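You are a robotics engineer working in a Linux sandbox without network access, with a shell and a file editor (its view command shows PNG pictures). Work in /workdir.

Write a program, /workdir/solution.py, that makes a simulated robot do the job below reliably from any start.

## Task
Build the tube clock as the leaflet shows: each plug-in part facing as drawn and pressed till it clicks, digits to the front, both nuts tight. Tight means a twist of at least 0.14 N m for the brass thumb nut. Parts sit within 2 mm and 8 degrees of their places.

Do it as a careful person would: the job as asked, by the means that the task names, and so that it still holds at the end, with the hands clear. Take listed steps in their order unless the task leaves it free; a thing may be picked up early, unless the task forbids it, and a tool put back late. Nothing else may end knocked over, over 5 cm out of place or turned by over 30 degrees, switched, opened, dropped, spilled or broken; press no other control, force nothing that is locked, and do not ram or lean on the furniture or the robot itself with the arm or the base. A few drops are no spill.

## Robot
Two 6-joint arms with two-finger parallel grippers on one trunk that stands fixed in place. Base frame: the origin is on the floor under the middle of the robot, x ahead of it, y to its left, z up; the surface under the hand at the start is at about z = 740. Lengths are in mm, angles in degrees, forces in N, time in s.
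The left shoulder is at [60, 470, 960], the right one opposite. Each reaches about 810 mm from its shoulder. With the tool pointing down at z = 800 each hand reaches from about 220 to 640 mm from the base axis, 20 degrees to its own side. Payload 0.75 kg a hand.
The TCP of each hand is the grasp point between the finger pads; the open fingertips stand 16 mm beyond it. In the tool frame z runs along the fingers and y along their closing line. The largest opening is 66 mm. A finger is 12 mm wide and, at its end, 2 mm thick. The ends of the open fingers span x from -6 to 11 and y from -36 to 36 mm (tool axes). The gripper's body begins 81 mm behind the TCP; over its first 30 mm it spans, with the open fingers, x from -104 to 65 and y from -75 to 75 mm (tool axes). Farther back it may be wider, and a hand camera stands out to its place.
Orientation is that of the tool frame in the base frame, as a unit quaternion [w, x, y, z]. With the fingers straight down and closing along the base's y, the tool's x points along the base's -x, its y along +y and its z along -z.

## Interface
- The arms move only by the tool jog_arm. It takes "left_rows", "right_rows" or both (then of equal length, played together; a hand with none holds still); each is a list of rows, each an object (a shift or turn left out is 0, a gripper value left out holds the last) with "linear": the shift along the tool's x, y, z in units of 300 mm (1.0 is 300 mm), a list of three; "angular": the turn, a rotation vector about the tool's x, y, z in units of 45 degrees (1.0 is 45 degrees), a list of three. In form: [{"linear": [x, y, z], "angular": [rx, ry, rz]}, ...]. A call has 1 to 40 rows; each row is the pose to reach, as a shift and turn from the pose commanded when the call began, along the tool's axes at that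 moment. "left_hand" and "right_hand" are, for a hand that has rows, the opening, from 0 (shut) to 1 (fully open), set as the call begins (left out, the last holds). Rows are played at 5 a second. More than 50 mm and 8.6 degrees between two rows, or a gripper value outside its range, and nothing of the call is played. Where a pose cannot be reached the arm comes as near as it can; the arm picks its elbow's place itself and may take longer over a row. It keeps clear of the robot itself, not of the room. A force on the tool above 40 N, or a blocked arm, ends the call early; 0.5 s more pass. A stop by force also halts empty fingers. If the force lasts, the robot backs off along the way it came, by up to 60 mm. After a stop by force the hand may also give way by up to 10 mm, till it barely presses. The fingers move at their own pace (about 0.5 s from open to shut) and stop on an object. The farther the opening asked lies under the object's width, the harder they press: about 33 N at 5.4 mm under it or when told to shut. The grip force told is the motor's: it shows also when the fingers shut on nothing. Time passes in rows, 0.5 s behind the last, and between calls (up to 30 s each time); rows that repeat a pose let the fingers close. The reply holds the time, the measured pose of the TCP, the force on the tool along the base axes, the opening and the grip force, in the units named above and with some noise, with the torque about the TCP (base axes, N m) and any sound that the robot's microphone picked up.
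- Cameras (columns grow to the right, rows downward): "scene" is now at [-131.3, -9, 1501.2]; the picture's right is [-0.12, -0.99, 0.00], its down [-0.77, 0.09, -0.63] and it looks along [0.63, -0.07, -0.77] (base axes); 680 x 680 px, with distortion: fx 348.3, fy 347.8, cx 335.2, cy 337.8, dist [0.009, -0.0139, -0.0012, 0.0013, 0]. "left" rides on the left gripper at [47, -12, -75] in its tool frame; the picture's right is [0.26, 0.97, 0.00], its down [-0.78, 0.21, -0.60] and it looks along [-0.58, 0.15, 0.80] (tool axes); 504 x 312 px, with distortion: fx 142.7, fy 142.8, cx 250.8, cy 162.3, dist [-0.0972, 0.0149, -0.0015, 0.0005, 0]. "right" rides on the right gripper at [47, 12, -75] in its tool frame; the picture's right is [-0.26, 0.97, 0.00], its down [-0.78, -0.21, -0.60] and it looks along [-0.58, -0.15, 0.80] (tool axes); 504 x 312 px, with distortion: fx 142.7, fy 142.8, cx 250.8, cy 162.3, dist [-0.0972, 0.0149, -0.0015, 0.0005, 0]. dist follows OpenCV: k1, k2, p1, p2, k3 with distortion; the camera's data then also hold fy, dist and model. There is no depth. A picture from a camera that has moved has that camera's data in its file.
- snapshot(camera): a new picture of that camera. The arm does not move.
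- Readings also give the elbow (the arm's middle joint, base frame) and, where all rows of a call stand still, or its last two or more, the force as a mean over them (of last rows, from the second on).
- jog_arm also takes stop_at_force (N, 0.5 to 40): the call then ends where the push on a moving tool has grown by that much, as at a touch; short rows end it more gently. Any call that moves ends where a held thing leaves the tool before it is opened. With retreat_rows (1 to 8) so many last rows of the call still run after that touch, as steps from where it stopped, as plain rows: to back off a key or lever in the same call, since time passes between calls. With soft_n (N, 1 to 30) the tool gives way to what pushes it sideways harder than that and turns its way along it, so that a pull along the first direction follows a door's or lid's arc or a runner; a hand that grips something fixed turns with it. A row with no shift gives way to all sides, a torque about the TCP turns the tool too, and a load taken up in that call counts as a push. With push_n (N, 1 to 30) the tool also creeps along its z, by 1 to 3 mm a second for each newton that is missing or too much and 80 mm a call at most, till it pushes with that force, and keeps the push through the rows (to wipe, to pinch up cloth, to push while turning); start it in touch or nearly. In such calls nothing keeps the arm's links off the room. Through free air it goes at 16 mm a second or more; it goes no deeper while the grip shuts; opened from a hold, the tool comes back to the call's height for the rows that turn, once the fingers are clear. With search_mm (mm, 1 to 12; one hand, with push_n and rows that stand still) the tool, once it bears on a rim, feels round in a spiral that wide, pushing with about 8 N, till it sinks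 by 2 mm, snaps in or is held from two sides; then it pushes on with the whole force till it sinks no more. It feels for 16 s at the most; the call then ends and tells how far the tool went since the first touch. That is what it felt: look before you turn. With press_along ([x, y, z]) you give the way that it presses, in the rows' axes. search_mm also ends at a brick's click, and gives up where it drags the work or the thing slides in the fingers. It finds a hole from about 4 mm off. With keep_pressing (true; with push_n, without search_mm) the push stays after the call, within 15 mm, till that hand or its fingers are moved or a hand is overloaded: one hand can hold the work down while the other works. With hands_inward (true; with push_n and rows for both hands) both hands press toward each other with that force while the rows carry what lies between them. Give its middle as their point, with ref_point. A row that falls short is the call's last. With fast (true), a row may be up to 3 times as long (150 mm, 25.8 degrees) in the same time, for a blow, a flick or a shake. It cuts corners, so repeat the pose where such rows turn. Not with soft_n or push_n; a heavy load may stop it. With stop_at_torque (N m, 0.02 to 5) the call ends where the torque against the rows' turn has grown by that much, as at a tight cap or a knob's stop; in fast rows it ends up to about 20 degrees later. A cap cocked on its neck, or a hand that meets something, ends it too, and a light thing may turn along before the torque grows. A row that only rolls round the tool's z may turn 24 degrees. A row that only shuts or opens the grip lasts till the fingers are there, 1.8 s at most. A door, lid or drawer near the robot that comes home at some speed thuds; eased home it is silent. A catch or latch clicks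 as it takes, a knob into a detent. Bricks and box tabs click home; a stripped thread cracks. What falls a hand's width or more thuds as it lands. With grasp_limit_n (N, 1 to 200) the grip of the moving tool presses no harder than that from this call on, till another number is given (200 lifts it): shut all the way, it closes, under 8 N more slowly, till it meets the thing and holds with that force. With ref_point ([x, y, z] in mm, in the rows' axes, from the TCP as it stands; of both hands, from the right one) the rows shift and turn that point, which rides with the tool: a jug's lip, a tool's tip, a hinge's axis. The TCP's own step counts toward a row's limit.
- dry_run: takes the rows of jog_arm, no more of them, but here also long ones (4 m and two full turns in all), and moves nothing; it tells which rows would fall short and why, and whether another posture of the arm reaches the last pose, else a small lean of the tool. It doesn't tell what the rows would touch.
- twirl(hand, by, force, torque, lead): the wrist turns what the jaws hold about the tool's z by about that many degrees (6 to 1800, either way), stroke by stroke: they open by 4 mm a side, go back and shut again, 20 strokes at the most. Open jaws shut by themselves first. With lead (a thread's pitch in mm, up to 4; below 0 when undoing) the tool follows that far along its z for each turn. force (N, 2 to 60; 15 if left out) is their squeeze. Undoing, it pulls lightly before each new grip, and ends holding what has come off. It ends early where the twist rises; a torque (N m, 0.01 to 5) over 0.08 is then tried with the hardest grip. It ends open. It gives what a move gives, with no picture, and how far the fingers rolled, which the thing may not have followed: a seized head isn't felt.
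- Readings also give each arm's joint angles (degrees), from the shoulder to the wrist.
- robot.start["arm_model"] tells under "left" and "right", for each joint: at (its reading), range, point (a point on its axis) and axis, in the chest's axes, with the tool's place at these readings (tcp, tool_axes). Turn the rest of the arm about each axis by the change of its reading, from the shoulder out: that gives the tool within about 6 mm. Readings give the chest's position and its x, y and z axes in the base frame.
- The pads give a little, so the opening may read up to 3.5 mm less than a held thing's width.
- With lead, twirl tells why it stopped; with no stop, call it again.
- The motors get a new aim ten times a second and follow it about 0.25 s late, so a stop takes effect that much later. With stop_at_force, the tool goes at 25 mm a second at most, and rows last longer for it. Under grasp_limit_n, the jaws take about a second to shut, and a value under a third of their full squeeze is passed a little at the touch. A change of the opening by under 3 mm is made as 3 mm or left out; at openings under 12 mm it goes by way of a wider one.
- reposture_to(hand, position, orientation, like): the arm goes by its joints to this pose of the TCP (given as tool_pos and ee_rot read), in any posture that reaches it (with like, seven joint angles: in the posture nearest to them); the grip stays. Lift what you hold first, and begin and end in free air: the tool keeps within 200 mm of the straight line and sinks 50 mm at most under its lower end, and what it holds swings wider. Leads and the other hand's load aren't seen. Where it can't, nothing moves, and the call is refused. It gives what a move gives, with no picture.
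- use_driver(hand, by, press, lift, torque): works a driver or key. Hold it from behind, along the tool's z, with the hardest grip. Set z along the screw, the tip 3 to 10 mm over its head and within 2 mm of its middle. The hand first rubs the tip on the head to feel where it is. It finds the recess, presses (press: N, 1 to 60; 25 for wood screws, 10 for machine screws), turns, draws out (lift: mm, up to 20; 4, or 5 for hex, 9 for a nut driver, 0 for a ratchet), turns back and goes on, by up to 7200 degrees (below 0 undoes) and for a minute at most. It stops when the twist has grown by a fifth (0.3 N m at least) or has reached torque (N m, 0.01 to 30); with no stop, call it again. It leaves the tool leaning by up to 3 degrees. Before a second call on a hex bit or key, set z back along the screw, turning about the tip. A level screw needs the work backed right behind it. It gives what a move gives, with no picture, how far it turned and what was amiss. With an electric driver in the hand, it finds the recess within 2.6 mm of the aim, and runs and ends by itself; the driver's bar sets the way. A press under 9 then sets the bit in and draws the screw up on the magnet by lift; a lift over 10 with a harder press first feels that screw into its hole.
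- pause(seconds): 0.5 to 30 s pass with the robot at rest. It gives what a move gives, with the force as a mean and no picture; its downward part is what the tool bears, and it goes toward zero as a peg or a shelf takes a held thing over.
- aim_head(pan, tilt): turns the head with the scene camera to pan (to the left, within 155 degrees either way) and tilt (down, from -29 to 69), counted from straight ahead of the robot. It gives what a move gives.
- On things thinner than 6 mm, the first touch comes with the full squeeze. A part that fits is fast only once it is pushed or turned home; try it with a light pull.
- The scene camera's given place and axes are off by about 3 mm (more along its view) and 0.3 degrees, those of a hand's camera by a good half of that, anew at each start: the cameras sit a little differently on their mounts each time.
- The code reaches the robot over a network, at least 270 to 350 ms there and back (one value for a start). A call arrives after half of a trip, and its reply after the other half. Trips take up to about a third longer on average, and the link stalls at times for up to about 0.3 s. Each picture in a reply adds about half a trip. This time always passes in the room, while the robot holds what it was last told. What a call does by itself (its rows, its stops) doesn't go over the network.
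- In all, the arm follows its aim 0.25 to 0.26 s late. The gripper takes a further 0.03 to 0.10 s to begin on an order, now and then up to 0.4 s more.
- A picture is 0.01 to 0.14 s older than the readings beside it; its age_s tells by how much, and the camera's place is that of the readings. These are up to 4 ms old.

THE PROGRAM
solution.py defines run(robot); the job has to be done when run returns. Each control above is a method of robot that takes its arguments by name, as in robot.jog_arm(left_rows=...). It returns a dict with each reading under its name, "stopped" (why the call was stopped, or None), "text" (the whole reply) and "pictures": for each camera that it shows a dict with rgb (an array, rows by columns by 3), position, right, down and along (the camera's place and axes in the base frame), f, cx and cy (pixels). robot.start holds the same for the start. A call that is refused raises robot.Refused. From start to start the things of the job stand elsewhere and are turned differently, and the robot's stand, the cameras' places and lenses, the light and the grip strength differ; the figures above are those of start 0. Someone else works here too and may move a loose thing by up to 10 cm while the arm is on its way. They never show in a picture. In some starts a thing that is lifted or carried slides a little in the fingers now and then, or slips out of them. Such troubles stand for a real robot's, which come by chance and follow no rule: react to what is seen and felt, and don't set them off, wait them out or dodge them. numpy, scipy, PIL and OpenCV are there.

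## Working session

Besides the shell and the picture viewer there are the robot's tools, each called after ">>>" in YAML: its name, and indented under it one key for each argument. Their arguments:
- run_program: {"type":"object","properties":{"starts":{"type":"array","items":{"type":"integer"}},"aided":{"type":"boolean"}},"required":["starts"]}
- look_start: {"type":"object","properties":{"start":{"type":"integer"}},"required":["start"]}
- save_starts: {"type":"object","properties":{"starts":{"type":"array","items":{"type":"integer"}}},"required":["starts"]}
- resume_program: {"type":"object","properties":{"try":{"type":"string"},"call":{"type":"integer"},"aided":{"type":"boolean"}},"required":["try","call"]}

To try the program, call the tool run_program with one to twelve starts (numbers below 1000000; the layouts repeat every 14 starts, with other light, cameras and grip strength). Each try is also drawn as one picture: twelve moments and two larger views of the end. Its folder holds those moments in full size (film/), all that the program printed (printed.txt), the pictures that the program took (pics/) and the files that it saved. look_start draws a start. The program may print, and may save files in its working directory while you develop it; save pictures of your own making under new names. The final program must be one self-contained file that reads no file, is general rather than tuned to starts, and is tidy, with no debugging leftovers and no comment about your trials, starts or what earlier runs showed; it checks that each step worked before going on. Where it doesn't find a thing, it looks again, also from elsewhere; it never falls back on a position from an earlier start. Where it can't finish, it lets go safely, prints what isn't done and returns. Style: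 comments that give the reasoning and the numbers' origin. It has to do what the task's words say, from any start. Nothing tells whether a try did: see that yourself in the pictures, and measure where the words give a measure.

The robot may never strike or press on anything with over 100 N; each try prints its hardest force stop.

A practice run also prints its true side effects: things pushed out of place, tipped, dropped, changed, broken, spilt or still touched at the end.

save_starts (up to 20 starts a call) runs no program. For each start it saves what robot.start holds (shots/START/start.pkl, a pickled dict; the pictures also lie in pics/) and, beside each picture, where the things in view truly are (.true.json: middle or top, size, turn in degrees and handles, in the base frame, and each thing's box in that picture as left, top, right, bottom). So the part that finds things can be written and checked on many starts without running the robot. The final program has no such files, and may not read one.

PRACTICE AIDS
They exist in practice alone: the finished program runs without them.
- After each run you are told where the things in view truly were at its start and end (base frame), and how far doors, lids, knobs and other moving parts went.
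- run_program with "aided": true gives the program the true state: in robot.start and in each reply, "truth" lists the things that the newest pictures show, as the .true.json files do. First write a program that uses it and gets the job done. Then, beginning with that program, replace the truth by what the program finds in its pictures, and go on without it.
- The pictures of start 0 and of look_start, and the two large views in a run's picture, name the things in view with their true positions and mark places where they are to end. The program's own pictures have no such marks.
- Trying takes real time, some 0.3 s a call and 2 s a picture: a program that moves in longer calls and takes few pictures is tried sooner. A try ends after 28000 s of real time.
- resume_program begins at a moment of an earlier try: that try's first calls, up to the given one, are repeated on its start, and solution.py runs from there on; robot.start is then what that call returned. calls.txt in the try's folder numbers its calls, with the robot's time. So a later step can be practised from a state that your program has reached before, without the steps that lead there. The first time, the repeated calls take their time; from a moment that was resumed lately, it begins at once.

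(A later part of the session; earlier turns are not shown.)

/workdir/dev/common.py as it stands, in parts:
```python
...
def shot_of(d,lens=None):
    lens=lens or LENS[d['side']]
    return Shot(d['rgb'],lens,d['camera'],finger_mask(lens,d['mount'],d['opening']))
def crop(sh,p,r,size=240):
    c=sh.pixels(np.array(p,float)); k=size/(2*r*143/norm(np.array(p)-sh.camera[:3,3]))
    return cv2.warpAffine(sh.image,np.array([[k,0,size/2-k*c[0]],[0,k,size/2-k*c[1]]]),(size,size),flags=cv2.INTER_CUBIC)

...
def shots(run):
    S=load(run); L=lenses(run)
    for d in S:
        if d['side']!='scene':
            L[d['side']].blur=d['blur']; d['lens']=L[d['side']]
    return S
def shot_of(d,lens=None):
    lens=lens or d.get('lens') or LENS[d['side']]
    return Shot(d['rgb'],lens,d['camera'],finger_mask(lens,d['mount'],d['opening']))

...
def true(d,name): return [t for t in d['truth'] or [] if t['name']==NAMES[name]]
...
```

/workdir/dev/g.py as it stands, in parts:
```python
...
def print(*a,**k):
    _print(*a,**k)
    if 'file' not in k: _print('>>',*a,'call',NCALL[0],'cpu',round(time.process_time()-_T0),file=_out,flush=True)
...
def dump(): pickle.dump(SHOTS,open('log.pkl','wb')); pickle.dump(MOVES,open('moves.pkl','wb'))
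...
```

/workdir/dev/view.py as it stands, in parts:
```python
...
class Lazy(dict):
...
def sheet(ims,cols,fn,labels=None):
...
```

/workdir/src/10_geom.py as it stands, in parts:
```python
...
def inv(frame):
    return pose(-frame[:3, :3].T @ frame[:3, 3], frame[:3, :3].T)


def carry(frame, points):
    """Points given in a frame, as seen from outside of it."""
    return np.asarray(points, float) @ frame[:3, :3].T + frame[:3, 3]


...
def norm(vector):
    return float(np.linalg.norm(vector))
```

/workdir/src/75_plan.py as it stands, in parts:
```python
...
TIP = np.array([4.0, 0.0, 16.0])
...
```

```bash
cd /workdir && cut -c1-250 runs/044_start23/out.txt
```

```text
([(64.0, 758.0, -97.0, 0), (39.0, 758.0, -98.0, 0), (-22.0, 758.0, -83.0, 0)], [-96.0])
gripped 17.3 ([(64.0, 758.0, -97.0, 0), (39.0, 758.0, -98.0, 0), (-22.0, 758.0, -83.0, 0)], [-96.0]) [0.1 0.1 0.0]
   HEARD pop 1093
twist 33.46 0.03 ([(64.0, 758.0, -97.0, 0), (39.0, 758.0, -98.0, 0), (-22.0, 758.0, -86.0, 0)], [-96.0])
twist 36.09 -0.03 ([(64.0, 758.0, -97.0, 0), (39.0, 758.0, -98.0, 0), (-22.0, 758.0, -89.0, 0)], [-96.0])
twist 39.03 0.0 ([(64.0, 758.0, -97.0, 0), (39.0, 758.0, -98.0, 0), (-22.0, 758.0, -92.0, 0)], [-96.0])
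twist 41.88 -0.01 ([(64.0, 758.0, -97.0, 0), (39.0, 758.0, -98.0, 0), (-22.0, 758.0, -95.0, 0)], [-96.0])
twist 45.1 0.07 ([(64.0, 758.0, -97.0, 0), (39.0, 758.0, -98.0, 0), (-22.0, 758.0, -98.0, 0)], [-96.0])
   HEARD snap 1104
open ([(64.0, 758.0, -97.0, 0), (39.0, 758.0, -98.0, 0), (-22.0, 758.0, -98.0, 0)], [-96.0])
   press -3.0 F [0.1 -0.4 -4.3] moved [0.1 -0.1 0.2] None
pull 3 [0.1 -0.4 -4.3] 0.25 ([(64.0, 758.0, -97.0, 0), (38.0, 758.0, -98.0, 0), (-22.0, 758.0, -98.0, 0)], [-96.0])
   press -6.0 F [1.7 -2.9 -4.7] moved [0.9 -1.5 1.6] None
pull 6 [1.7 -2.9 -4.7] 1.57 ([(62.0, 759.0, -97.0, 1), (37.0, 759.0, -98.0, 1), (-24.0, 759.0, -98.0, 1)], [-96.0])
   press -9.0 F [1.7 -3.2 -6.4] moved [1.2 -2.7 3.9] None
pull 9 [1.7 -3.2 -6.4] 3.88 ([(60.0, 762.0, -97.0, 1), (34.0, 762.0, -98.0, 1), (-27.0, 763.0, -98.0, 1)], [-96.0])
   press -12.0 F [0.7 -3.0 -6.8] moved [1.8 -3.8 6.8] None
pull 12 [0.7 -3.0 -6.8] 6.76 ([(55.0, 767.0, -97.0, 2), (29.0, 768.0, -98.0, 2), (-31.0, 770.0, -98.0, 2)], [-96.0])
   press -16.0 F [1.1 -1.5 -7.8] moved [2.2 -5.5 10.1] None
pull 16 [1.1 -1.5 -7.8] 10.14 ([(49.0, 775.0, -97.0, 4), (23.0, 776.0, -98.0, 4), (-38.0, 780.0, -98.0, 4)], [-96.0])
   press -20.0 F [0.6 -3.0 -6.6] moved [3.3 -8.4 18.7] None
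pull 20 [0.6 -3.0 -6.6] 18.72 ([(39.0, 790.0, -97.0, 6), (14.0, 792.0, -98.0, 6), (-47.0, 798.0, -98.0, 6)], [-97.0])
([(35.0, 758.0, -100.0, 0), (9.0, 758.0, -101.0, 0), (-51.0, 758.0, -101.0, 0)], [-100.0])
```

```bash
cd /workdir/dev && export OMP_NUM_THREADS=1 && cat > u2.py <<'E'
from common import *
# dataset of close looks at small parts: positives (truth pose + offset) 
SM=['chip','red module','blue module','buzzer','sleeve','nut']
out=[]
for d0 in sorted(glob.glob('/workdir/runs/043_*')+glob.glob('/workdir/runs/041_*')):
    run=os.path.basename(d0); S=shots(run)
    for i,d in enumerate(S):
        if d['tag']!='see_loose': continue
        tool=d['camera']@inv(d['mount']); tip=carry(tool,TIP); aim=tip+tool[:3,2]*(745-tip[2])/tool[2,2]
        c=[(norm(np.array(t['centre'])[:2]-aim[:2]),n,t) for n in SM for t in true(d,n) if t['foot_top_z'][0]<742]
        if tip[2]>815 or not c: continue
        dist,n,t=min(c,key=first_of)
        if dist>16: continue
        out.append(dict(run=run,i=i,name=n,true=t,aim=aim,blur=d['blur'],d={k:d[k] for k in ('side','camera','mount','opening','file')}))
pickle.dump(out,open('close.pkl','wb')); print(len(out),{n:sum(o['name']==n for o in out) for n in SM})
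ims=[];lab=[]
for o in out:
    if o['name'] in('chip','nut'):
        d=Lazy(o['d']); sh=shot_of(d); ims.append((o['name'],crop(sh,np.r_[o['aim'][:2],745],26,120),f"{o['run'][-2:]} {o['i']}"))
ims.sort(key=first_of)
sheet([i[1] for i in ims],13,'/workdir/v/a.png',[i[2] for i in ims])
E
timeout 500 python u2.py
```

```text
201 {'chip': 27, 'red module': 25, 'blue module': 36, 'buzzer': 26, 'sleeve': 42, 'nut': 45}
```

View /workdir/v/a.png

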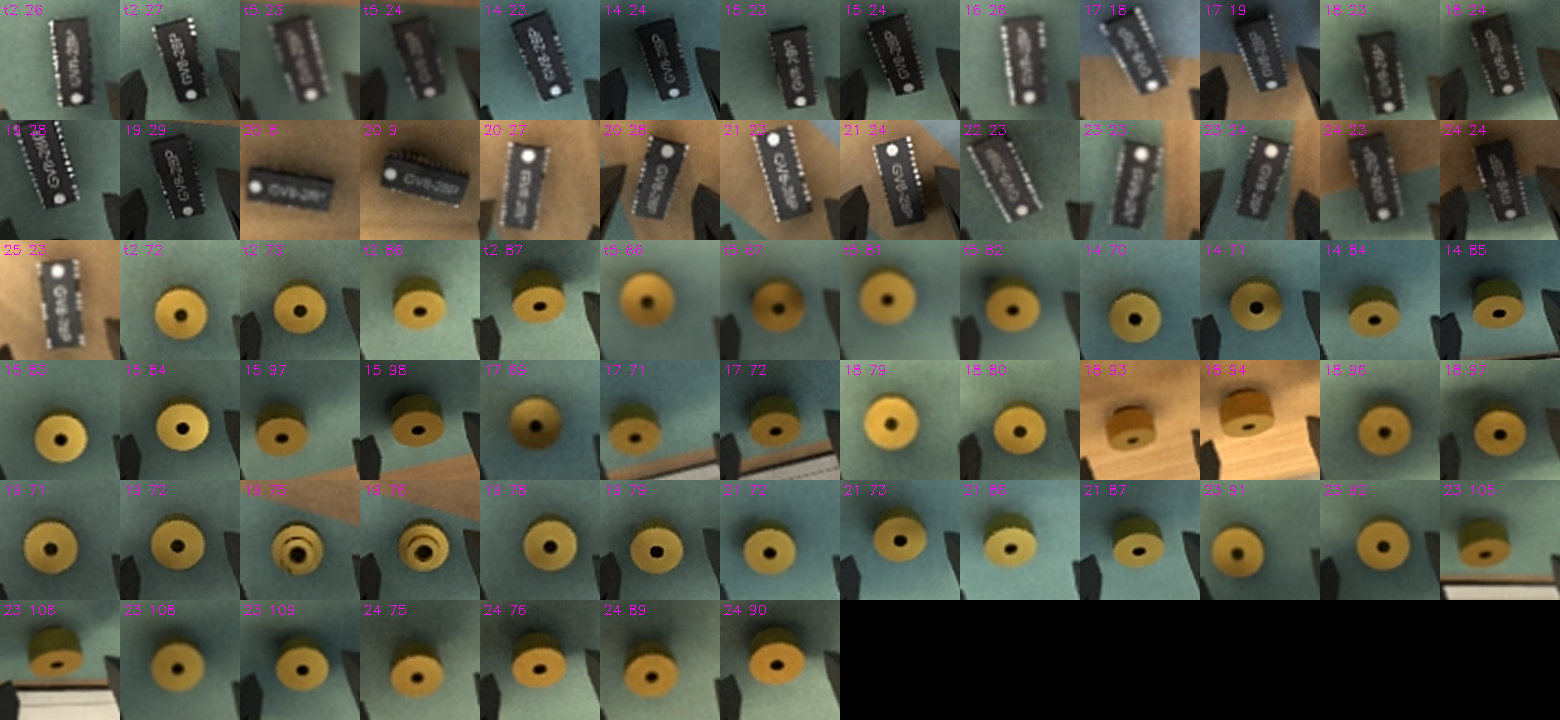

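```bash
cd /workdir && wc -l src/*.py dev/g.py dev/x.py && cat dev/build.sh && cat src/10_geom.py src/20_vision.py
```

```text
    79 src/10_geom.py
   373 src/20_vision.py
   111 src/30_things.py
   156 src/40_look.py
   271 src/50_arm.py
    75 src/55_room.py
    52 src/60_calib.py
   173 src/70_bench.py
   105 src/75_plan.py
   302 src/80_looking.py
   234 src/82_handling.py
   280 src/85_steps.py
    21 src/90_run.py
   126 dev/g.py
    16 dev/x.py
  2374 total
#!/bin/bash
cd /workdir; cat src/[0-9]*.py "$@" > solution.py
import cv2
import numpy as np
from scipy.ndimage import map_coordinates
from scipy.optimize import least_squares
from scipy.spatial.transform import Rotation


class Trouble(Exception):
    """A step went wrong in a way that another try may mend."""


# ----------------------------------------------------------------------------
# Poses.  A pose is a 4 x 4 matrix; lengths are in mm, angles in degrees.
# ----------------------------------------------------------------------------

X, Y, Z = np.eye(3)


def turn(vector):
    """The 3 x 3 matrix of a rotation vector."""
    return cv2.Rodrigues(np.radians(np.asarray(vector, float)))[0]


def turn_of(matrix):
    """The rotation vector of a rotation matrix or a pose."""
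    return Rotation.from_matrix(matrix[:3, :3]).as_rotvec(degrees=True)


def pose(place=(0, 0, 0), axes=None):
    out = np.eye(4)
    out[:3, 3] = place
    if axes is not None:
        out[:3, :3] = axes[:3, :3]
    return out


def level(x, y, z, yaw=0.0):
    """The pose of a thing that stands upright."""
    return pose((x, y, z), turn(Z * yaw))


def inv(frame):
    return pose(-frame[:3, :3].T @ frame[:3, 3], frame[:3, :3].T)


def carry(frame, points):
    """Points given in a frame, as seen from outside of it."""
    return np.asarray(points, float) @ frame[:3, :3].T + frame[:3, 3]


def shifted(frame, by):
    return pose(frame[:3, 3] + by, frame)


def nudged(frame, step):
    """A frame shifted by step[:3] and turned about its origin by step[3:]."""
    return pose(frame[:3, 3] + step[:3], turn(step[3:]) @ frame[:3, :3])


def gap(frame, other):
    """The step that takes other to frame."""
    return np.r_[frame[:3, 3] - other[:3, 3], turn_of(frame[:3, :3] @ other[:3, :3].T)]


def yaw_of(frame):
    return np.degrees(np.arctan2(frame[1, 0] - frame[0, 1], frame[0, 0] + frame[1, 1]))


def tilt_of(frame):
    return np.degrees(np.arccos(np.clip(frame[2, 2], -1, 1)))


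def wrap(angle, period=360.0):
    return (angle + period / 2) % period - period / 2


def norm(vector):
    return float(np.linalg.norm(vector))


# ----------------------------------------------------------------------------
# Seeing.  A thing is measured by drawing its model as the camera would see it
# and moving the model until drawing and picture agree.
# ----------------------------------------------------------------------------

# Four rays a pixel, on a turned grid so that edges fall in quarter-pixel steps.
SUB_PIXELS = np.array([(-1, -3), (3, -1), (1, 3), (-3, 1)]) / 8.0
FAR = np.float32(1e6)
SHEEN = 6


def blur(image, sigma):
    if sigma <= 0:
        return image
    return cv2.GaussianBlur(image, (0, 0), sigma, borderType=cv2.BORDER_REPLICATE).reshape(image.shape)


def grow(mask, pixels):
    disc = cv2.getStructuringElement(cv2.MORPH_ELLIPSE, (2 * pixels + 1, 2 * pixels + 1))
    return cv2.dilate(mask.astype(np.uint8), disc) > 0


class Lens:
    """A camera's pixels and their rays, with OpenCV's distortion model."""

    def __init__(self, picture):
        self.height, self.width = picture["rgb"].shape[:2]
        self.focus = np.array([picture["f"], picture.get("fy", picture["f"])])
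        self.middle = np.array([picture["cx"], picture["cy"]])
        self.dist = np.array(picture.get("dist", np.zeros(5)), float)
        grid = np.stack(np.meshgrid(np.arange(self.width), np.arange(self.height)), -1)
        rays = self.rays(grid)[..., :2]
        by_row, by_column = np.gradient(rays, axis=(0, 1))
        slope = np.stack([by_column, by_row], -1)
        self.flat = rays.astype(np.float32)
        self.sub = np.stack([rays + slope @ offset for offset in SUB_PIXELS]).astype(np.float32)
        self.stretch = np.linalg.inv(slope).astype(np.float32)
        self.blur = 0.8
        self.widest = 1.3 * np.linalg.norm(rays, axis=-1).max()

    def bend(self, flat):
        k1, k2, p1, p2, k3 = self.dist
        x, y = flat[..., 0], flat[..., 1]
        r2 = x * x + y * y
        scale = 1 + r2 * (k1 + r2 * (k2 + r2 * k3))
        return np.stack([x * scale + 2 * p1 * x * y + p2 * (r2 + 2 * x * x),
                         y * scale + 2 * p2 * x * y + p1 * (r2 + 2 * y * y)], -1)

    def rays(self, pixels):
        wanted = (np.asarray(pixels, float) - self.middle) / self.focus
        flat = wanted.copy()
        for _ in range(25):
            flat -= 0.8 * (self.bend(flat) - wanted)
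        return np.concatenate([flat, np.ones_like(flat[..., :1])], -1)

    def pixels(self, points):
        """Where points in the camera's frame fall; those behind it land outside the picture."""
        flat = points[..., :2] / np.maximum(points[..., 2:], 1e-3)
        flat = flat / np.maximum(np.linalg.norm(flat, axis=-1, keepdims=True) / self.widest, 1)
        return self.bend(flat) * self.focus + self.middle

    def window(self, points, margin):
        """The part of the picture that holds these points, as left, top, right, bottom."""
        at = self.pixels(points)
        size = (self.width, self.height)
        return (*np.clip(np.floor(at.min(0) - margin), 0, size).astype(int),
                *np.clip(np.ceil(at.max(0) + margin + 1), 0, size).astype(int))


class Solid:
    """An upright prism.  Its outline and its holes are (x, y, radius) or (x, y, half length, half width).

    top, side and inner name its paints; faces with the same name share one colour.
    A lying one has y and z swapped.
    """

    def __init__(self, outline, low, high, top, side=None, holes=(), inner=None, lying=False):
        self.outline, self.low, self.high, self.holes = outline, low, high, holes
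        self.order = [0, 2, 1] if lying else [0, 1, 2]
        self.top, self.side = top, side or top
        self.inner = inner or self.side
        x, y, a, b = *outline[:3], outline[-1]
        if len(outline) == 3:
            rim = [(1.083 * np.cos(t), 1.083 * np.sin(t)) for t in np.arange(8) * np.pi / 4]
        else:
            rim = [(i, j) for i in (-1, -0.5, 0, 0.5, 1) for j in (-1, 1)]
        self.corners = np.array([(x + a * i, y + b * j, z) for i, j in rim for z in (low, high)])[:, self.order]

    def moved(self, *by):
        x, y, z = np.take(by, self.order)

        def shift(shape):
            return (shape[0] + x, shape[1] + y) + tuple(shape[2:])
        return Solid(shift(self.outline), self.low + z, self.high + z, self.top, self.side,
                     [shift(hole) for hole in self.holes], self.inner, self.order[1] == 2)


def crossing(shape, eye, dx, dy):
    """Where rays enter and leave an upright outline, and whether they do so through its ends."""
    ex, ey = np.float32(eye[0] - shape[0]), np.float32(eye[1] - shape[1])
    if len(shape) == 3:
        square = dx * dx + dy * dy
        middle = -(ex * dx + ey * dy) / square
        rest = np.float32(shape[2] ** 2) * square - (ex * dy - ey * dx) ** 2
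        half = np.sqrt(np.maximum(rest, 0)) / square
        return np.where(rest > 0, middle - half, FAR), middle + half, False, False
    mid_x, mid_y = -ex / dx, -ey / dy
    half_x, half_y = np.float32(shape[2]) / np.abs(dx), np.float32(shape[3]) / np.abs(dy)
    in_x, in_y, out_x, out_y = mid_x - half_x, mid_y - half_y, mid_x + half_x, mid_y + half_y
    return np.maximum(in_x, in_y), np.minimum(out_x, out_y), in_x > in_y, out_x < out_y


def draw(solids, seen, lens, window):
    """Casts rays at solids whose pose in the camera's frame is seen.

    Gives each ray's face number (0: none) and depth, and the faces as (paint, kind).
    """
    left, top, right, bottom = window
    flat = lens.sub[:, top:bottom, left:right]
    axes = seen[:3, :3].astype(np.float32)
    rays = [flat[..., 0] * axes[0, k] + flat[..., 1] * axes[1, k] + axes[2, k] for k in range(3)]
    for ray in rays:
        ray[np.abs(ray) < 1e-6] = 1e-6
    depth = np.full(flat.shape[:3], FAR, np.float32)
    label = np.zeros(flat.shape[:3], np.int32)
    faces = {None: 0}

    def face(paint, kind):
        return faces.setdefault((paint, kind), len(faces))

    def wall(paint, kind, ends):
        if ends is False:
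            return face(paint, kind)
        return np.where(ends, face(paint, kind + " end"), face(paint, kind))

    for solid in solids:
        a, b, c, d = lens.window(carry(seen, solid.corners), 2)
        part = np.s_[:, max(b - top, 0):max(d - top, 0), max(a - left, 0):max(c - left, 0)]
        dx, dy, dz = (rays[k][part] for k in solid.order)
        eye = inv(seen)[solid.order, 3]
        if not dx.size:
            continue
        upper, lower = np.float32(solid.high - eye[2]) / dz, np.float32(solid.low - eye[2]) / dz
        lid, floor = np.minimum(upper, lower), np.maximum(upper, lower)
        enter, leave, ends, _ = crossing(solid.outline, eye, dx, dy)
        hit = np.maximum(lid, enter)
        what = np.where(lid >= enter, face(solid.top, "top"), wall(solid.side, "side", ends))
        for hole in solid.holes:
            enter, beyond, _, ends = crossing(hole, eye, dx, dy)
            inside = (enter < hit) & (hit < beyond)
            hit = np.where(inside, beyond, hit)
            what = np.where(inside, wall(solid.inner, "inner", ends), what)
        nearer = (hit > 0) & (hit <= np.minimum(floor, leave)) & (hit < depth[part])
        np.copyto(depth[part], hit, where=nearer)
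        np.copyto(label[part], what, where=nearer)
    return label, depth, list(faces)[1:]


def corners_of(solids):
    return np.concatenate([solid.corners for solid in solids])


def nominal(faces):
    """The faces' colours under even light; walls get a good half of what tops get."""
    return np.array([np.multiply(PAINTS[paint], 1.0 if kind == "top" else 0.55) for paint, kind in faces],
                    np.float32).reshape(-1, 3)


class Shot:
    """A picture, the pose of its camera and the pixels that show something else than the work."""

    def __init__(self, rgb, lens, camera, hidden=None):
        self.image = np.asarray(rgb, np.float32)
        self.lens, self.camera = lens, camera
        self.hidden = np.zeros(self.image.shape[:2], bool) if hidden is None else hidden
        self.kept = {}

    def pixels(self, points):
        return self.lens.pixels(carry(inv(self.camera), points))

    def on_level(self, pixels, height):
        """The points at that height that show in these pixels."""
        rays = self.lens.rays(pixels) @ self.camera[:3, :3].T
        return self.camera[:3, 3] + rays * (height - self.camera[2, 3]) / rays[..., 2:]

    def cover(self, solids, frame, margin=2):
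        """The pixels that solids at this pose would fill."""
        seen = inv(self.camera) @ frame
        left, top, right, bottom = window = self.lens.window(carry(seen, corners_of(solids)), 2)
        mask = np.zeros_like(self.hidden)
        mask[top:bottom, left:right] = draw(solids, seen, self.lens, window)[0].any(0)
        return grow(mask, margin)

    def without(self, mask):
        return Shot(self.image, self.lens, self.camera, self.hidden | mask)

    def usual_colour(self, window):
        left, top, right, bottom = window
        return np.median(self.image[top:bottom:2, left:right:2].reshape(-1, 3), 0)

    def detail(self, soft):
        """The picture without its slow changes, and the square of that."""
        if soft not in self.kept:
            free = (~self.hidden).astype(np.float32)
            image = Match.spread(self.image, free, soft + 0.1)
            image = (image - Match.spread(image, free, 4 + soft)) * free[..., None]
            self.kept[soft] = image, (image ** 2).sum(-1)
        return self.kept[soft]

    def contrast(self, size, soft):
        """The free pixels, the table with things of that size wiped off it, what was wiped off, and their products."""
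        width = 2 * int(1.6 * 2 ** np.ceil(np.log2(max(size, 8)))) + 1
        if (width, soft) not in self.kept:
            free = (~self.hidden).astype(np.float32)
            filled = np.where(self.hidden[..., None], Match.spread(self.image, free, width / 6, True), self.image)
            ground = cv2.medianBlur(np.clip(filled, 0, 255).astype(np.uint8), width) * free[..., None]
            rest = Match.spread(self.image, free, soft) * free[..., None] - ground
            self.kept[width, soft] = free, ground, rest, [(a * b).sum(-1) for a, b in (
                (rest, rest), (rest, ground), (ground, ground))]
        return self.kept[width, soft]


class Match:
    """A model at one pose, laid over a picture that is softened by soft pixels."""

    def __init__(self, shot, solids, frame, soft=0.0, window=None, stiff=3.0):
        self.frame, self.shot = frame, shot
        self.seen = inv(shot.camera) @ frame
        self.window = window or shot.lens.window(carry(self.seen, corners_of(solids)), 5 + 2.5 * soft)
        left, top, right, bottom = self.window
        self.part = np.s_[top:bottom, left:right]
        self.score = self.shown = self.area = 0.0
        if min(right - left, bottom - top) < 6:
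            return
        label, self.depth, self.faces = draw(solids, self.seen, shot.lens, self.window)
        size, count = label.shape[1:], len(self.faces) + 1
        slots = np.arange(size[0] * size[1]).reshape(size) * count
        shares = np.bincount((slots + label).ravel(), minlength=slots.size * count).astype(np.float32)
        self.sigma = float(np.hypot(shot.lens.blur, soft))
        self.shares = shares = blur(shares.reshape(*size, count) / len(SUB_PIXELS), self.sigma)
        free = (~shot.hidden[self.part]).astype(np.float32)
        self.body = 1 - shares[..., 0]
        self.area = float((self.body * free).sum())
        if self.area < 8:
            return
        self.shown = self.area / float(self.body.sum())
        self.image = self.spread(shot.image[self.part], free, soft)
        # What lies behind the thing is taken to go on from around it.
        around = free * (self.body < 0.04)
        self.ground = self.spread(self.image, around, 1.5 + soft, always=True)
        self.weight = free * (blur(self.body, 1.0 + 0.5 * soft) > 0.02)
        self.paint(stiff)

    @staticmethod
    def spread(image, known, sigma, always=False):
        """A blur that draws on the known pixels alone; with always it fills the whole window."""
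        if sigma <= 0:
            return image
        stack = np.dstack([image * known[..., None], known])
        sums = blur(stack, sigma)
        if always:
            sums += 0.01 * blur(stack, 2.5 * sigma) + 1e-4 * stack.mean((0, 1))
        return sums[..., :3] / np.maximum(sums[..., 3:], 1e-9)

    def paint(self, stiff):
        """Light differs from face to face, so each gets the colour that fits best; stiff pixels' worth
        of its nominal colour keeps the small ones sensible."""
        used = self.weight > 0
        shares = self.shares[used][:, 1:]
        rest = (self.image - self.shares[..., :1] * self.ground)[used]
        expected = nominal(self.faces)
        plain = shares @ expected
        self.gain = (plain * rest).sum() / max((plain * plain).sum(), 1e-6)
        self.colours = np.linalg.solve(shares.T @ shares + stiff * np.eye(len(expected)),
                                       shares.T @ rest + stiff * self.gain * expected).astype(np.float32)
        self.own = self.shares[..., 1:] @ self.colours
        # Sheen and shadow change the colours slowly across a face.
        lit = (self.image - self.shares[..., :1] * self.ground) * self.own * self.weight[..., None]
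        sums = blur(np.dstack([lit, self.own ** 2 * self.weight[..., None]]), SHEEN * self.sigma)
        self.own *= (sums[..., :3] + 20) / (sums[..., 3:] + 20)
        self.drawn = self.own + self.shares[..., :1] * self.ground
        self.error = self.edges(self.image - self.drawn)
        # The score is the share of the picture's edges that the drawing explains.
        left_over = (self.error ** 2).sum(-1)[used].sum()
        self.score = 1 - float(left_over / max((self.edges(self.image) ** 2).sum(-1)[used].sum(), 1e-6))

    def edges(self, image):
        """Takes out slow changes, such as shadows and sheen."""
        known = self.weight[..., None]
        sigma = 2.5 * self.sigma
        return (image - blur(image * known, sigma) / np.maximum(blur(known, sigma), 1e-4)) * known

    def equations(self):
        """The normal equations for a step of the pose (mm and degrees, in the camera's outer frame)."""
        lens, camera = self.shot.lens, self.shot.camera
        reach = int(2 * self.sigma + 1.5)
        depth = self.depth.min(0)
        nearby = cv2.erode(depth, np.ones((2 * reach + 1, 2 * reach + 1), np.uint8))
        depth = np.where(depth < FAR, cv2.erode(depth, np.ones((3, 3), np.uint8)), nearby)
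        used = (self.weight > 0) & (depth < FAR)
        slopes = []
        for axis in (1, 0):
            slope = np.gradient(self.own, axis=axis) - self.ground * np.gradient(self.body, axis=axis)[..., None]
            slopes.append(self.edges(slope)[used])
        flat, depth = lens.flat[self.part][used], depth[used]
        across = np.zeros((len(flat), 2, 3), np.float32)
        across[:, 0, 0] = across[:, 1, 1] = 1
        across[:, :, 2] = -flat
        per_mm = (lens.stretch[self.part][used] @ across / depth[:, None, None]) @ camera[:3, :3].T
        arms = carry(camera, np.c_[flat, np.ones(len(flat))] * depth[:, None]) - self.frame[:3, 3]
        flow = np.concatenate([per_mm, np.radians(np.cross(arms[:, None], per_mm))], -1)
        rows = -np.stack(slopes, -1) @ flow
        error = self.error[used]
        # Errors well above the usual ones come from things that the model lacks, and count less.
        size = blur((self.error ** 2).sum(-1), 1.0)[used] / 3
        usual = max(float(np.median(size)), 2.0)
        weight = 1 / (usual + 0.25 * size) / (4 * np.pi * self.sigma ** 2)
        weighted = (rows * weight[:, None, None]).reshape(-1, 6)
        return weighted.T @ rows.reshape(-1, 6), weighted.T @ error.ravel()


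def score_of(match):
    return match.score


def first_of(entry):
    return entry[0]


def model_error(solids, frame, camera):
    """The covariance that a pose has at the least, as a model's edges are only right to some 0.3 mm.

    That much of its size goes into its distance and its turn in the picture, and more into its slant.
    """
    corners = carry(frame, corners_of(solids))
    middle = (corners.min(0) + corners.max(0)) / 2
    share = 0.3 / np.sqrt(((corners - middle) ** 2).sum(1).mean())
    sight = middle - camera[:3, 3]
    along = sight / norm(sight)
    across = np.linalg.svd(along[None])[2][1:]
    modes = [np.r_[sight, 0, 0, 0]] + [np.r_[np.cross(axis, frame[:3, 3] - middle), np.degrees(axis)]
                                       for axis in (along, *2 * across)]
    return share ** 2 * np.transpose(modes) @ np.array(modes)


def fit(shot, solids, frame, doubt, softs=(2.0, 0.7, 0.0), prior=None, rounds=4, judged=1.2):
    """Moves solids from frame to where the picture shows them.

    doubt tells by how many mm and degrees the prior pose may be off.  The answer is a Match with the
    pose's information matrix as sure.  It is scored in a picture so soft that lettering does not count.
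    """
    prior = frame if prior is None else prior
    pull = np.diag(1 / np.square(np.asarray(doubt, float)))
    sure, floor = pull, model_error(solids, frame, shot.camera)
    for soft in softs:
        for _ in range(rounds):
            # Far from the answer, free colours would soak up the misfit that has to move the model.
            match = Match(shot, solids, frame, soft, stiff=3 + 100 * soft ** 2)
            if not match.shown:
                break
            information, urge = match.equations()
            trust = np.linalg.inv(np.eye(6) + information @ floor)
            sure = pull + trust @ information
            step = np.linalg.solve(sure, trust @ urge - pull @ gap(frame, prior))
            before = shot.pixels(carry(frame, solids[0].corners))
            moved = np.median(np.linalg.norm(shot.pixels(carry(nudged(frame, step), solids[0].corners)) - before, axis=-1))
            frame = nudged(frame, step * min(1, (1.5 + 1.5 * soft) / max(moved, 1e-6)))
            if moved < 0.06 + 0.1 * soft:
                break
    match = Match(shot, solids, frame, judged)
    match.sure = sure
    return match
```

```bash
cd /workdir && cat src/30_things.py src/40_look.py
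```

```text
PAINTS = {
    "walnut": (105, 72, 55), "board": (58, 82, 62), "ring": (235, 230, 220), "ring wall": (150, 160, 150),
    "black": (38, 38, 40), "red": (165, 55, 45), "blue": (50, 80, 165), "yellow": (235, 200, 50),
    "silver": (205, 205, 205), "brass": (185, 145, 50), "gold": (205, 165, 70), "pads": (85, 100, 62),
    "hole": (15, 15, 15), "beech": (215, 180, 130), "navy": (30, 35, 80), "white": (235, 235, 235),
    "lead": (220, 215, 205), "legs": (110, 110, 110), "print": (90, 90, 90), "grey": (60, 60, 62),
    "walnut rim": (105, 72, 55), "orange": (190, 105, 50), "mica": (200, 190, 175),
    "stripe": (230, 220, 200), "screen": (50, 48, 52), "disc": (130, 125, 115), "copper": (190, 105, 55),
    "glass": (150, 125, 95), "shade": (45, 38, 28), "bore": (120, 90, 55),
}

FINGER = [np.array(points, float) for points in (
    [(0, 0, 17), (9, 0.4, 18), (9.1, 2.5, 16), (16.4, 18, -20), (13, 3, -26), (22, 25, -44),
     (20, 5.5, -69), (-25, 35, -55), (-28, 8.5, -71)],
    [(20, 11.5, -33), (24, 8, -42), (22, 9, -56), (14, 33, -33), (26, 33, -44), (22.5, 28, -56),
     (-20, 10, -60), (-18, 34, -71)],
    [(-2, 30, -52), (17, 29, -52), (14, 12, -85), (14, 34, -87), (-30, 12, -85), (-30, 45, -85),
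     (-27, 10, -55)])]
FINGER_EDGES = [(np.array([(-3.2, 0.84, 10), (-14.0, 3.78, -20)]), (-1, 0)),
                (np.array([(9.94, 4.24, 12), (13.97, 12.92, -8)]), (0, -1))]


TABLE = 740.0
BOARD, SOCKET_RIM, RING_TOP, STUD_TOP = 16.7, 20.2, 24.0, 52.2
RING_Y, ROW_Y, STUD_X, STUD_Y = -14.0, 17.05, 98.0, 4.0
RINGS = (-74.0, -48.0, -13.0, 13.0, 48.0, 74.0)


def base_model():
    solids = [Solid((0, 0, 109.5, 34.55), 1.9, 13.8, "walnut rim", "walnut"),
              Solid((0, 0, 108.6, 33.65), 13.8, 14.4, "walnut", "walnut rim"), Solid((0, 0, 105, 30.8), 14.4, BOARD, "board")]
    for x in RINGS:
        at = (x, RING_Y)
        solids += [Solid((*at, 11.95), RING_TOP - 0.3, RING_TOP, "ring", holes=[(*at, 10.1)]),
                   Solid((*at, 11.95), BOARD, RING_TOP - 0.3, "ring", "ring wall", [(*at, 10.1)], "ring"),
                   Solid((*at, 10.2), BOARD, 22.5, "lead", "ring wall", [(*at, 8.5)]),
                   Solid((*at, 5.8), BOARD, BOARD + 0.1, "pads", holes=[(*at, 4.2)])]
    for x, inside, paint in ((-55, (18.65, 8.45), "black"), (-2, (15.7, 9.65), "red"),
                             (40, (10.7, 9.65), "blue"), (70, (6.75,), "black")):
        solids.append(Solid((x, ROW_Y, *np.add(inside, 1.6)), BOARD, SOCKET_RIM, paint, holes=[(x, ROW_Y, *inside)]))
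    solids += [Solid(mark, BOARD, BOARD + 0.1, paint) for mark, paint in (
        ((-69, ROW_Y, 2.8), "white"), ((-8.9, ROW_Y, 6.2, 6.2), "yellow"), ((37.6, ROW_Y, 6.2), "silver"))]
    for side in (1, -1):
        stud = (side * STUD_X, STUD_Y, 2.1)
        solids += [Solid(stud, BOARD, 43, "brass"), Solid(stud, 43, STUD_TOP, "gold")]
    return solids


BASE = base_model()
CHIP = [Solid((0, 0, 18, 6.7), 1.7, 7.9, "black"), Solid((0, 0, 18, 7.85), 0.2, 5.2, "legs", holes=[(0, 0, 30, 6.65)]),
        Solid((-14.8, 0, 2.55), 7.9, 8, "white"), Solid((3.15, 0, 11.9, 2.3), 7.9, 8, "print")]
RED = [Solid((0, 0, 15, 9), 0, 5, "black"), Solid((0, 0, 15, 9), 5, 6.9, "red"),
       Solid((-7.25, 0, 6.3, 6.45), 6.9, 14.6, "yellow"), Solid((8.1, 0, 4.4), 6.9, 15.7, "navy"),
       Solid((8.1, 0, 3.85), 15.7, 15.8, "silver")]
BLUE = [Solid((0, 0, 10, 9), 0, 5.2, "black"), Solid((0, 0, 10, 9), 5.2, 7, "blue"),
        Solid((-2.55, 0, 6.3), 7, 10.9, "silver"), Solid((7.4, 0, 1.85, 4.8), 7, 9.3, "grey")]
BUZZER = [Solid((0, 0, 6), 0, 11.9, "black"), Solid((0, 0, 5.5), 11.9, 12, "white")]
SLEEVE = [Solid((0, 0, 7), 0, 19, "grey", "black", [(0, 0, 3.1)], "hole"), Solid((0, 0, 3.2), 0, 3, "hole")]
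NUT = [Solid((0, 0, 10.4), 0.4, 12.3, "brass"), Solid((0, 0, 2.6), 12.3, 12.4, "hole")]
PLATE = [Solid((0, 0, 108, 29), 0, 2.8, "gold", holes=[(x, RING_Y, 10.5) for x in RINGS]
               + [(side * STUD_X, STUD_Y, 2.55) for side in (1, -1)])]
RESTING_PLATE = PLATE + [Solid((0, 0, 104, 26), -1, -0.1, "shade")] + [
    Solid((side * 74, RING_Y, 6, 12), -1, 0, "beech") for side in (1, -1)]

TUBE = [Solid((0, 0, 8.9), 11, 19.1, "glass", "black"), Solid((0, -8.9, 1.35, 0.2), 11, 18.7, "stripe"),
        Solid((0, 0, 7.7), 23.5, 24.1, "disc"), Solid((0, 2.4, 6.35, 0.4), 25.7, 53.4, "screen"),
        Solid((0, 33.8, 5.05), -2.3, -1.5, "copper", holes=[(0, 33.8, 4.55)], lying=True),
        Solid((0, 44.5, 4.0), -2.3, -1.5, "copper", holes=[(0, 44.5, 3.5)], lying=True),
        Solid((0, 0, 7.6), 54.2, 54.8, "mica")]
LOOSE_TUBE = [Solid((0, 0, 8.9), 0, 11, "black")] + TUBE
GLASS = Solid((0, 0, 9.5), 20, 66, "glass")
TABLE_GREY = 145.0
HOLES = [(x, y) for y in (-26, 26) for x in (-46, 0, 46)]
RACK_FLOOR, RACK_TOP = 5.0, 16.0
RACK = [Solid((0, 0, 68, 46), RACK_FLOOR, RACK_TOP, "beech", holes=[(x, y, 9.5) for x, y in HOLES], inner="bore"),
        Solid((0, 0, 68, 46), 0, RACK_FLOOR, "bore", "beech")]
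TUBE_SKETCH = [TUBE[0], Solid((0, 0, 5), 24, 54, "screen"), TUBE[-1]]
FULL_RACK = RACK + [solid.moved(x, y, RACK_FLOOR) for x, y in HOLES for solid in TUBE_SKETCH]


class Kind:
    """A kind of thing.  size is (half length, half width, height) or (radius, height); it is sought at
    turns step apart, looks the same after period, and lies rest above the table."""

    def __init__(self, name, solids, size, step=360, period=360, rest=0.0, sketch=None):
        self.name, self.solids, self.size, self.rest = name, solids, size, rest
        self.turns, self.sketch = np.arange(0, period, step), sketch or solids
        self.large, self.round = size[0] > 30, step == 360
        # The points of its foot that must meet their places, and the model of what shows of it in a hand or rack.
        self.feet = np.array([(side * STUD_X, STUD_Y, 0) for side in (1, -1)] if self.large else [(0, 0, 0)])
        self.visible = TUBE if name == "tube" else solids


KINDS = {kind.name: kind for kind in (
    Kind("base", BASE, (110, 35, 17), 6, sketch=BASE[:3] + BASE[3:27:4] + BASE[31:34]),
    Kind("rack", FULL_RACK, (68, 46, 17), 10, 180), Kind("plate", PLATE, (108, 29, 3), 6, rest=12.0, sketch=RESTING_PLATE),
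    Kind("chip", CHIP, (18, 8, 8), 18), Kind("red module", RED, (15, 9, 16), 20),
    Kind("blue module", BLUE, (10, 9, 11), 30), Kind("buzzer", BUZZER, (6, 12)), Kind("sleeve", SLEEVE, (7, 19)),
    Kind("nut", NUT, (10.5, 13)), Kind("tube", LOOSE_TUBE, (9.5, 67), 15))}

# Heights above the table of a seated part's foot, of the sockets' rims and of the studs' tops, as felt.
SEATED, RIM, STUD = 18.0, 21.0, 49.0
PLATE_SEAT, PLATE_TOP, NUT_SEAT, NUT_LOOSE = 36.5, 39.5, 39.6, 44.3
# The leaflet's steps in their order: what goes on, and its places on the base.
STEPS = [("chip", [(-55, ROW_Y, SEATED)]), ("red module", [(-2, ROW_Y, SEATED)]),
         ("blue module", [(40, ROW_Y, SEATED)]), ("buzzer", [(70, ROW_Y, SEATED)]),
         ("sleeve", [(side * STUD_X, STUD_Y, SEATED) for side in (-1, 1)]), ("plate", [(0, -0.4, PLATE_SEAT)]),
         ("nut", [(side * STUD_X, STUD_Y, NUT_SEAT) for side in (-1, 1)]),
         ("tube", [(x, RING_Y, SEATED) for x in RINGS])]
PLUGS = [name for name, _ in STEPS[:4]]

def finger_points(points, opening, sign):
    return (points + (0, opening / 2, 0)) * (1, sign, 1)


def finger_mask(lens, mount, opening):
    """The pixels of a hand's picture that its own fingers and body fill."""
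    mask = np.zeros((lens.height, lens.width), np.uint8)
    steps = np.linspace(0, 1, 6, endpoint=False)[:, None]
    for piece in FINGER:
        for sign in (1, -1):
            points = carry(inv(mount), finger_points(piece, opening, sign))
            points[:, 2] = np.maximum(points[:, 2], 2)
            flat = (points[:, :2] / points[:, 2:]).astype(np.float32)
            hull = points[cv2.convexHull(flat, returnPoints=False)[:, 0]][:, None]
            rim = (hull * (1 - steps) + np.roll(hull, -1, 0) * steps).reshape(-1, 3)
            cv2.fillPoly(mask, [np.round(lens.pixels(rim) * 8).astype(np.int32)], 1, shift=3)
    mask[int(0.86 * lens.height):] = 1
    return grow(mask, 2)


def stencil(shot, solids, frame, soft):
    """The model as this picture would show it under even light: its window, its cover and its colours."""
    seen = inv(shot.camera) @ frame
    left, top, right, bottom = window = shot.lens.window(carry(seen, corners_of(solids)), 5)
    if min(right - left, bottom - top) < 6:
        return window, np.zeros((1, 1), np.float32), None
    label, _, faces = draw(solids, seen, shot.lens, window)
    colours = np.vstack([np.zeros((1, 3), np.float32), nominal(faces)])[label].mean(0)
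    return window, (label > 0).mean(0, dtype=np.float32), blur(colours, np.hypot(soft, shot.lens.blur))


def sums(image, window, reach, weights):
    """The sum of the picture times the weights, for each shift of the window by up to reach rows and columns."""
    rows, columns = np.broadcast_to(np.ceil(reach).astype(int), 2)
    left, top, right, bottom = np.add(window, (-columns, -rows, columns, rows))
    height, width = image.shape[:2]
    part = cv2.copyMakeBorder(image[max(top, 0):bottom, max(left, 0):right], max(-top, 0), max(bottom - height, 0),
                              max(-left, 0), max(right - width, 0), cv2.BORDER_CONSTANT)
    return cv2.matchTemplate(part, weights.astype(np.float32), cv2.TM_CCORR)


def best_shift(shot, frame, window, body, scores):
    """The best score, and the pose moved on its own level to where that was."""
    row, column = np.subtract(np.unravel_index(scores.argmax(), scores.shape), np.floor_divide(scores.shape, 2))
    rows, columns = np.nonzero(body)
    middle = np.array([window[0] + columns.mean(), window[1] + rows.mean()])
    before, after = shot.on_level([middle, middle + (column, row)], frame[2, 3] + 8)
    return float(scores.max()), shifted(frame, after - before)


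def slide(shot, solids, frame, reach, soft=1.0):
    """Finds a large thing by the pattern within its outline, up to reach pixels from frame."""
    window, body, colours = stencil(shot, solids, frame, soft)
    if body.sum() < 8:
        return 0.0, frame
    drawn = colours + (1 - blur(body, np.hypot(soft, shot.lens.blur)))[..., None] * shot.usual_colour(window)
    drawn = (drawn - Match.spread(drawn, body, 4 + soft)) * body[..., None]
    image, energy = shot.detail(soft)
    scale = np.sqrt((sums(energy, window, reach, body) + 20 * body.sum()) * (drawn ** 2).sum() + 1e-6)
    return best_shift(shot, frame, window, body, sums(image, window, reach, drawn) / scale)


def spot(shot, solids, frame, reach, soft=0.6):
    """Finds a small thing by how it stands out from the table, up to reach pixels from frame.

    The score is the share of the contrast there that the model explains in its own colours.
    """
    window, body, colours = stencil(shot, solids, frame, soft)
    if body.sum() < 4:
        return 0.0, frame
    body = blur(body, np.hypot(soft, shot.lens.blur))
    near = np.minimum(8 * blur(body, 2.0), 1)
    free, ground, contrast, products = shot.contrast(np.sqrt(body.sum()), soft)

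    def total(image, weights):
        return sums(image, window, reach, weights)

    # With the picture as ground * (1 - body) + gain * colours, all terms of the squared error are sums.
    energy = total(products[0], near)
    bare = energy + 2 * total(products[1], body) + total(products[2], body ** 2)
    overlap = total(contrast, colours) + total(ground, colours * body[..., None])
    own = total(free, (colours ** 2).sum(-1)) + 1e-3
    light = total(ground, np.dstack([near / 3] * 3)) / (total(free, near) + 1e-3) / TABLE_GREY
    gain = np.clip(overlap / own, 0.7 * light, 1.4 * light)
    error = bare - 2 * gain * overlap + gain ** 2 * own
    return best_shift(shot, frame, window, body > 0.1, (energy - error) / (energy + 40 * near.sum()))


def from_above(shot, middle, span, grain):
    """A part of the table as a camera in the same place would show it looking straight down, grain mm to the pixel."""
    eye, corner = shot.camera[:3, 3], middle[:2] + span
    size = np.ceil(2 * np.asarray(span) / grain).astype(int)
    lens = Lens({"rgb": np.empty(size), "f": (eye[2] - TABLE) / grain,
                 "cx": (corner[1] - eye[1]) / grain, "cy": (corner[0] - eye[0]) / grain})
    camera = pose(eye, np.array([-Y, -X, -Z]).T)
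    at = shot.pixels(carry(camera, np.dstack([lens.flat, np.ones(size)]))).astype(np.float32)
    hidden = cv2.remap(shot.hidden.astype(np.uint8), at, None, cv2.INTER_NEAREST, borderValue=1) > 0
    return Shot(cv2.remap(blur(shot.image, 0.7), at, None, cv2.INTER_LINEAR), lens, camera, hidden)


def specks(shot, middle, span, count=45):
    """Places on the table within span of middle where something small stands out, the plainest first."""
    size = 18 * shot.lens.focus[0] / norm(middle - shot.camera[:3, 3])
    strength = blur(np.linalg.norm(shot.contrast(size, 0.6)[2], axis=-1), size / 4)
    rows, columns = np.nonzero((strength == cv2.dilate(strength, np.ones((5, 5)))) & (strength > 7))
    order = np.argsort(-strength[rows, columns])
    places = shot.on_level(np.c_[columns, rows][order], TABLE + 6) - Z * 6
    ahead = carry(inv(shot.camera), places)[:, 2] > 0
    return places[ahead & (np.abs(places - middle)[:, :2] < span).all(1)][:count]


def search(shot, kind, middle, span, count=4, sketch=None):
    """The likeliest poses of a kind of thing within span (x and y) of middle, at any turn, as (score, pose)."""
    found, sketch = [], sketch or kind.sketch
    if kind.large:
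        # Tall things lean away from the camera, so the model is drawn anew for each 320 mm of the table's width.
        above = from_above(shot, middle, np.add(span, 120), 3.5)
        strips = int(span[1] / 160) + 1
        for y in middle[1] + span[1] * ((2 * np.arange(strips) + 1) / strips - 1):
            reach = np.array([span[0], span[1] / strips]) / 3.5
            found += [slide(above, sketch, level(middle[0], y, TABLE + kind.rest, yaw), reach) for yaw in kind.turns]
    else:
        for place in specks(shot, middle, span):
            reach = 10 * shot.lens.focus[0] / norm(place - shot.camera[:3, 3])
            found += [spot(shot, sketch, level(*place, yaw), reach) for yaw in kind.turns]
    best = []
    for score, frame in sorted(found, key=lambda entry: -entry[0]):
        if len(best) < count and all(norm(frame[:2, 3] - other[:2, 3]) > max(14, kind.size[-2])
                                     or (kind.large and frame[:2, 0] @ other[:2, 0] < 0) for _, other in best):
            best.append((score, frame))
    return best


def find_mount(lens, grey, mount):
    """Shifts a camera's mount until the open fingers' straight edges fall where the picture shows them."""
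    grey, given = blur(grey, 0.7), mount
    for reach in (7, 4, 2.5):
        steps, rows, misses = np.arange(-reach, reach, 0.1), [np.eye(3) * 0.2], [0.2 * gap(given, mount)[:3]]
        for (tip, root), outside in FINGER_EDGES:
            for sign in (1, -1):
                points = finger_points(np.linspace(tip, root, 14), WIDEST, sign)
                at, *others = (lens.pixels(carry(inv(shifted(mount, by)), points)) for by in (0 * X, X, Y, Z))
                across = (at[-1] - at[0])[::-1] * (1, -1) / norm(at[-1] - at[0])
                across *= np.sign(across @ (np.multiply(outside, (sign, 1))))
                spots = at[:, None] + steps[:, None] * across
                beyond, before = (map_coordinates(grey, (spots + k * across).T[::-1]).T for k in (0.7, -0.7))
                rise = beyond - before
                found = (rise.max(1) > 8) & (rise.argmax(1) % (len(steps) - 1) > 0)
                if found.sum() > 5:
                    for half in np.array_split(np.flatnonzero(found), 2):
                        rows.append([[(other - at)[half].mean(0) @ across for other in others]])
                        misses.append([np.median(steps[rise.argmax(1)[half]])])
        mount = shifted(mount, np.linalg.lstsq(np.vstack(rows), np.concatenate(misses), rcond=None)[0])
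    return mount
```

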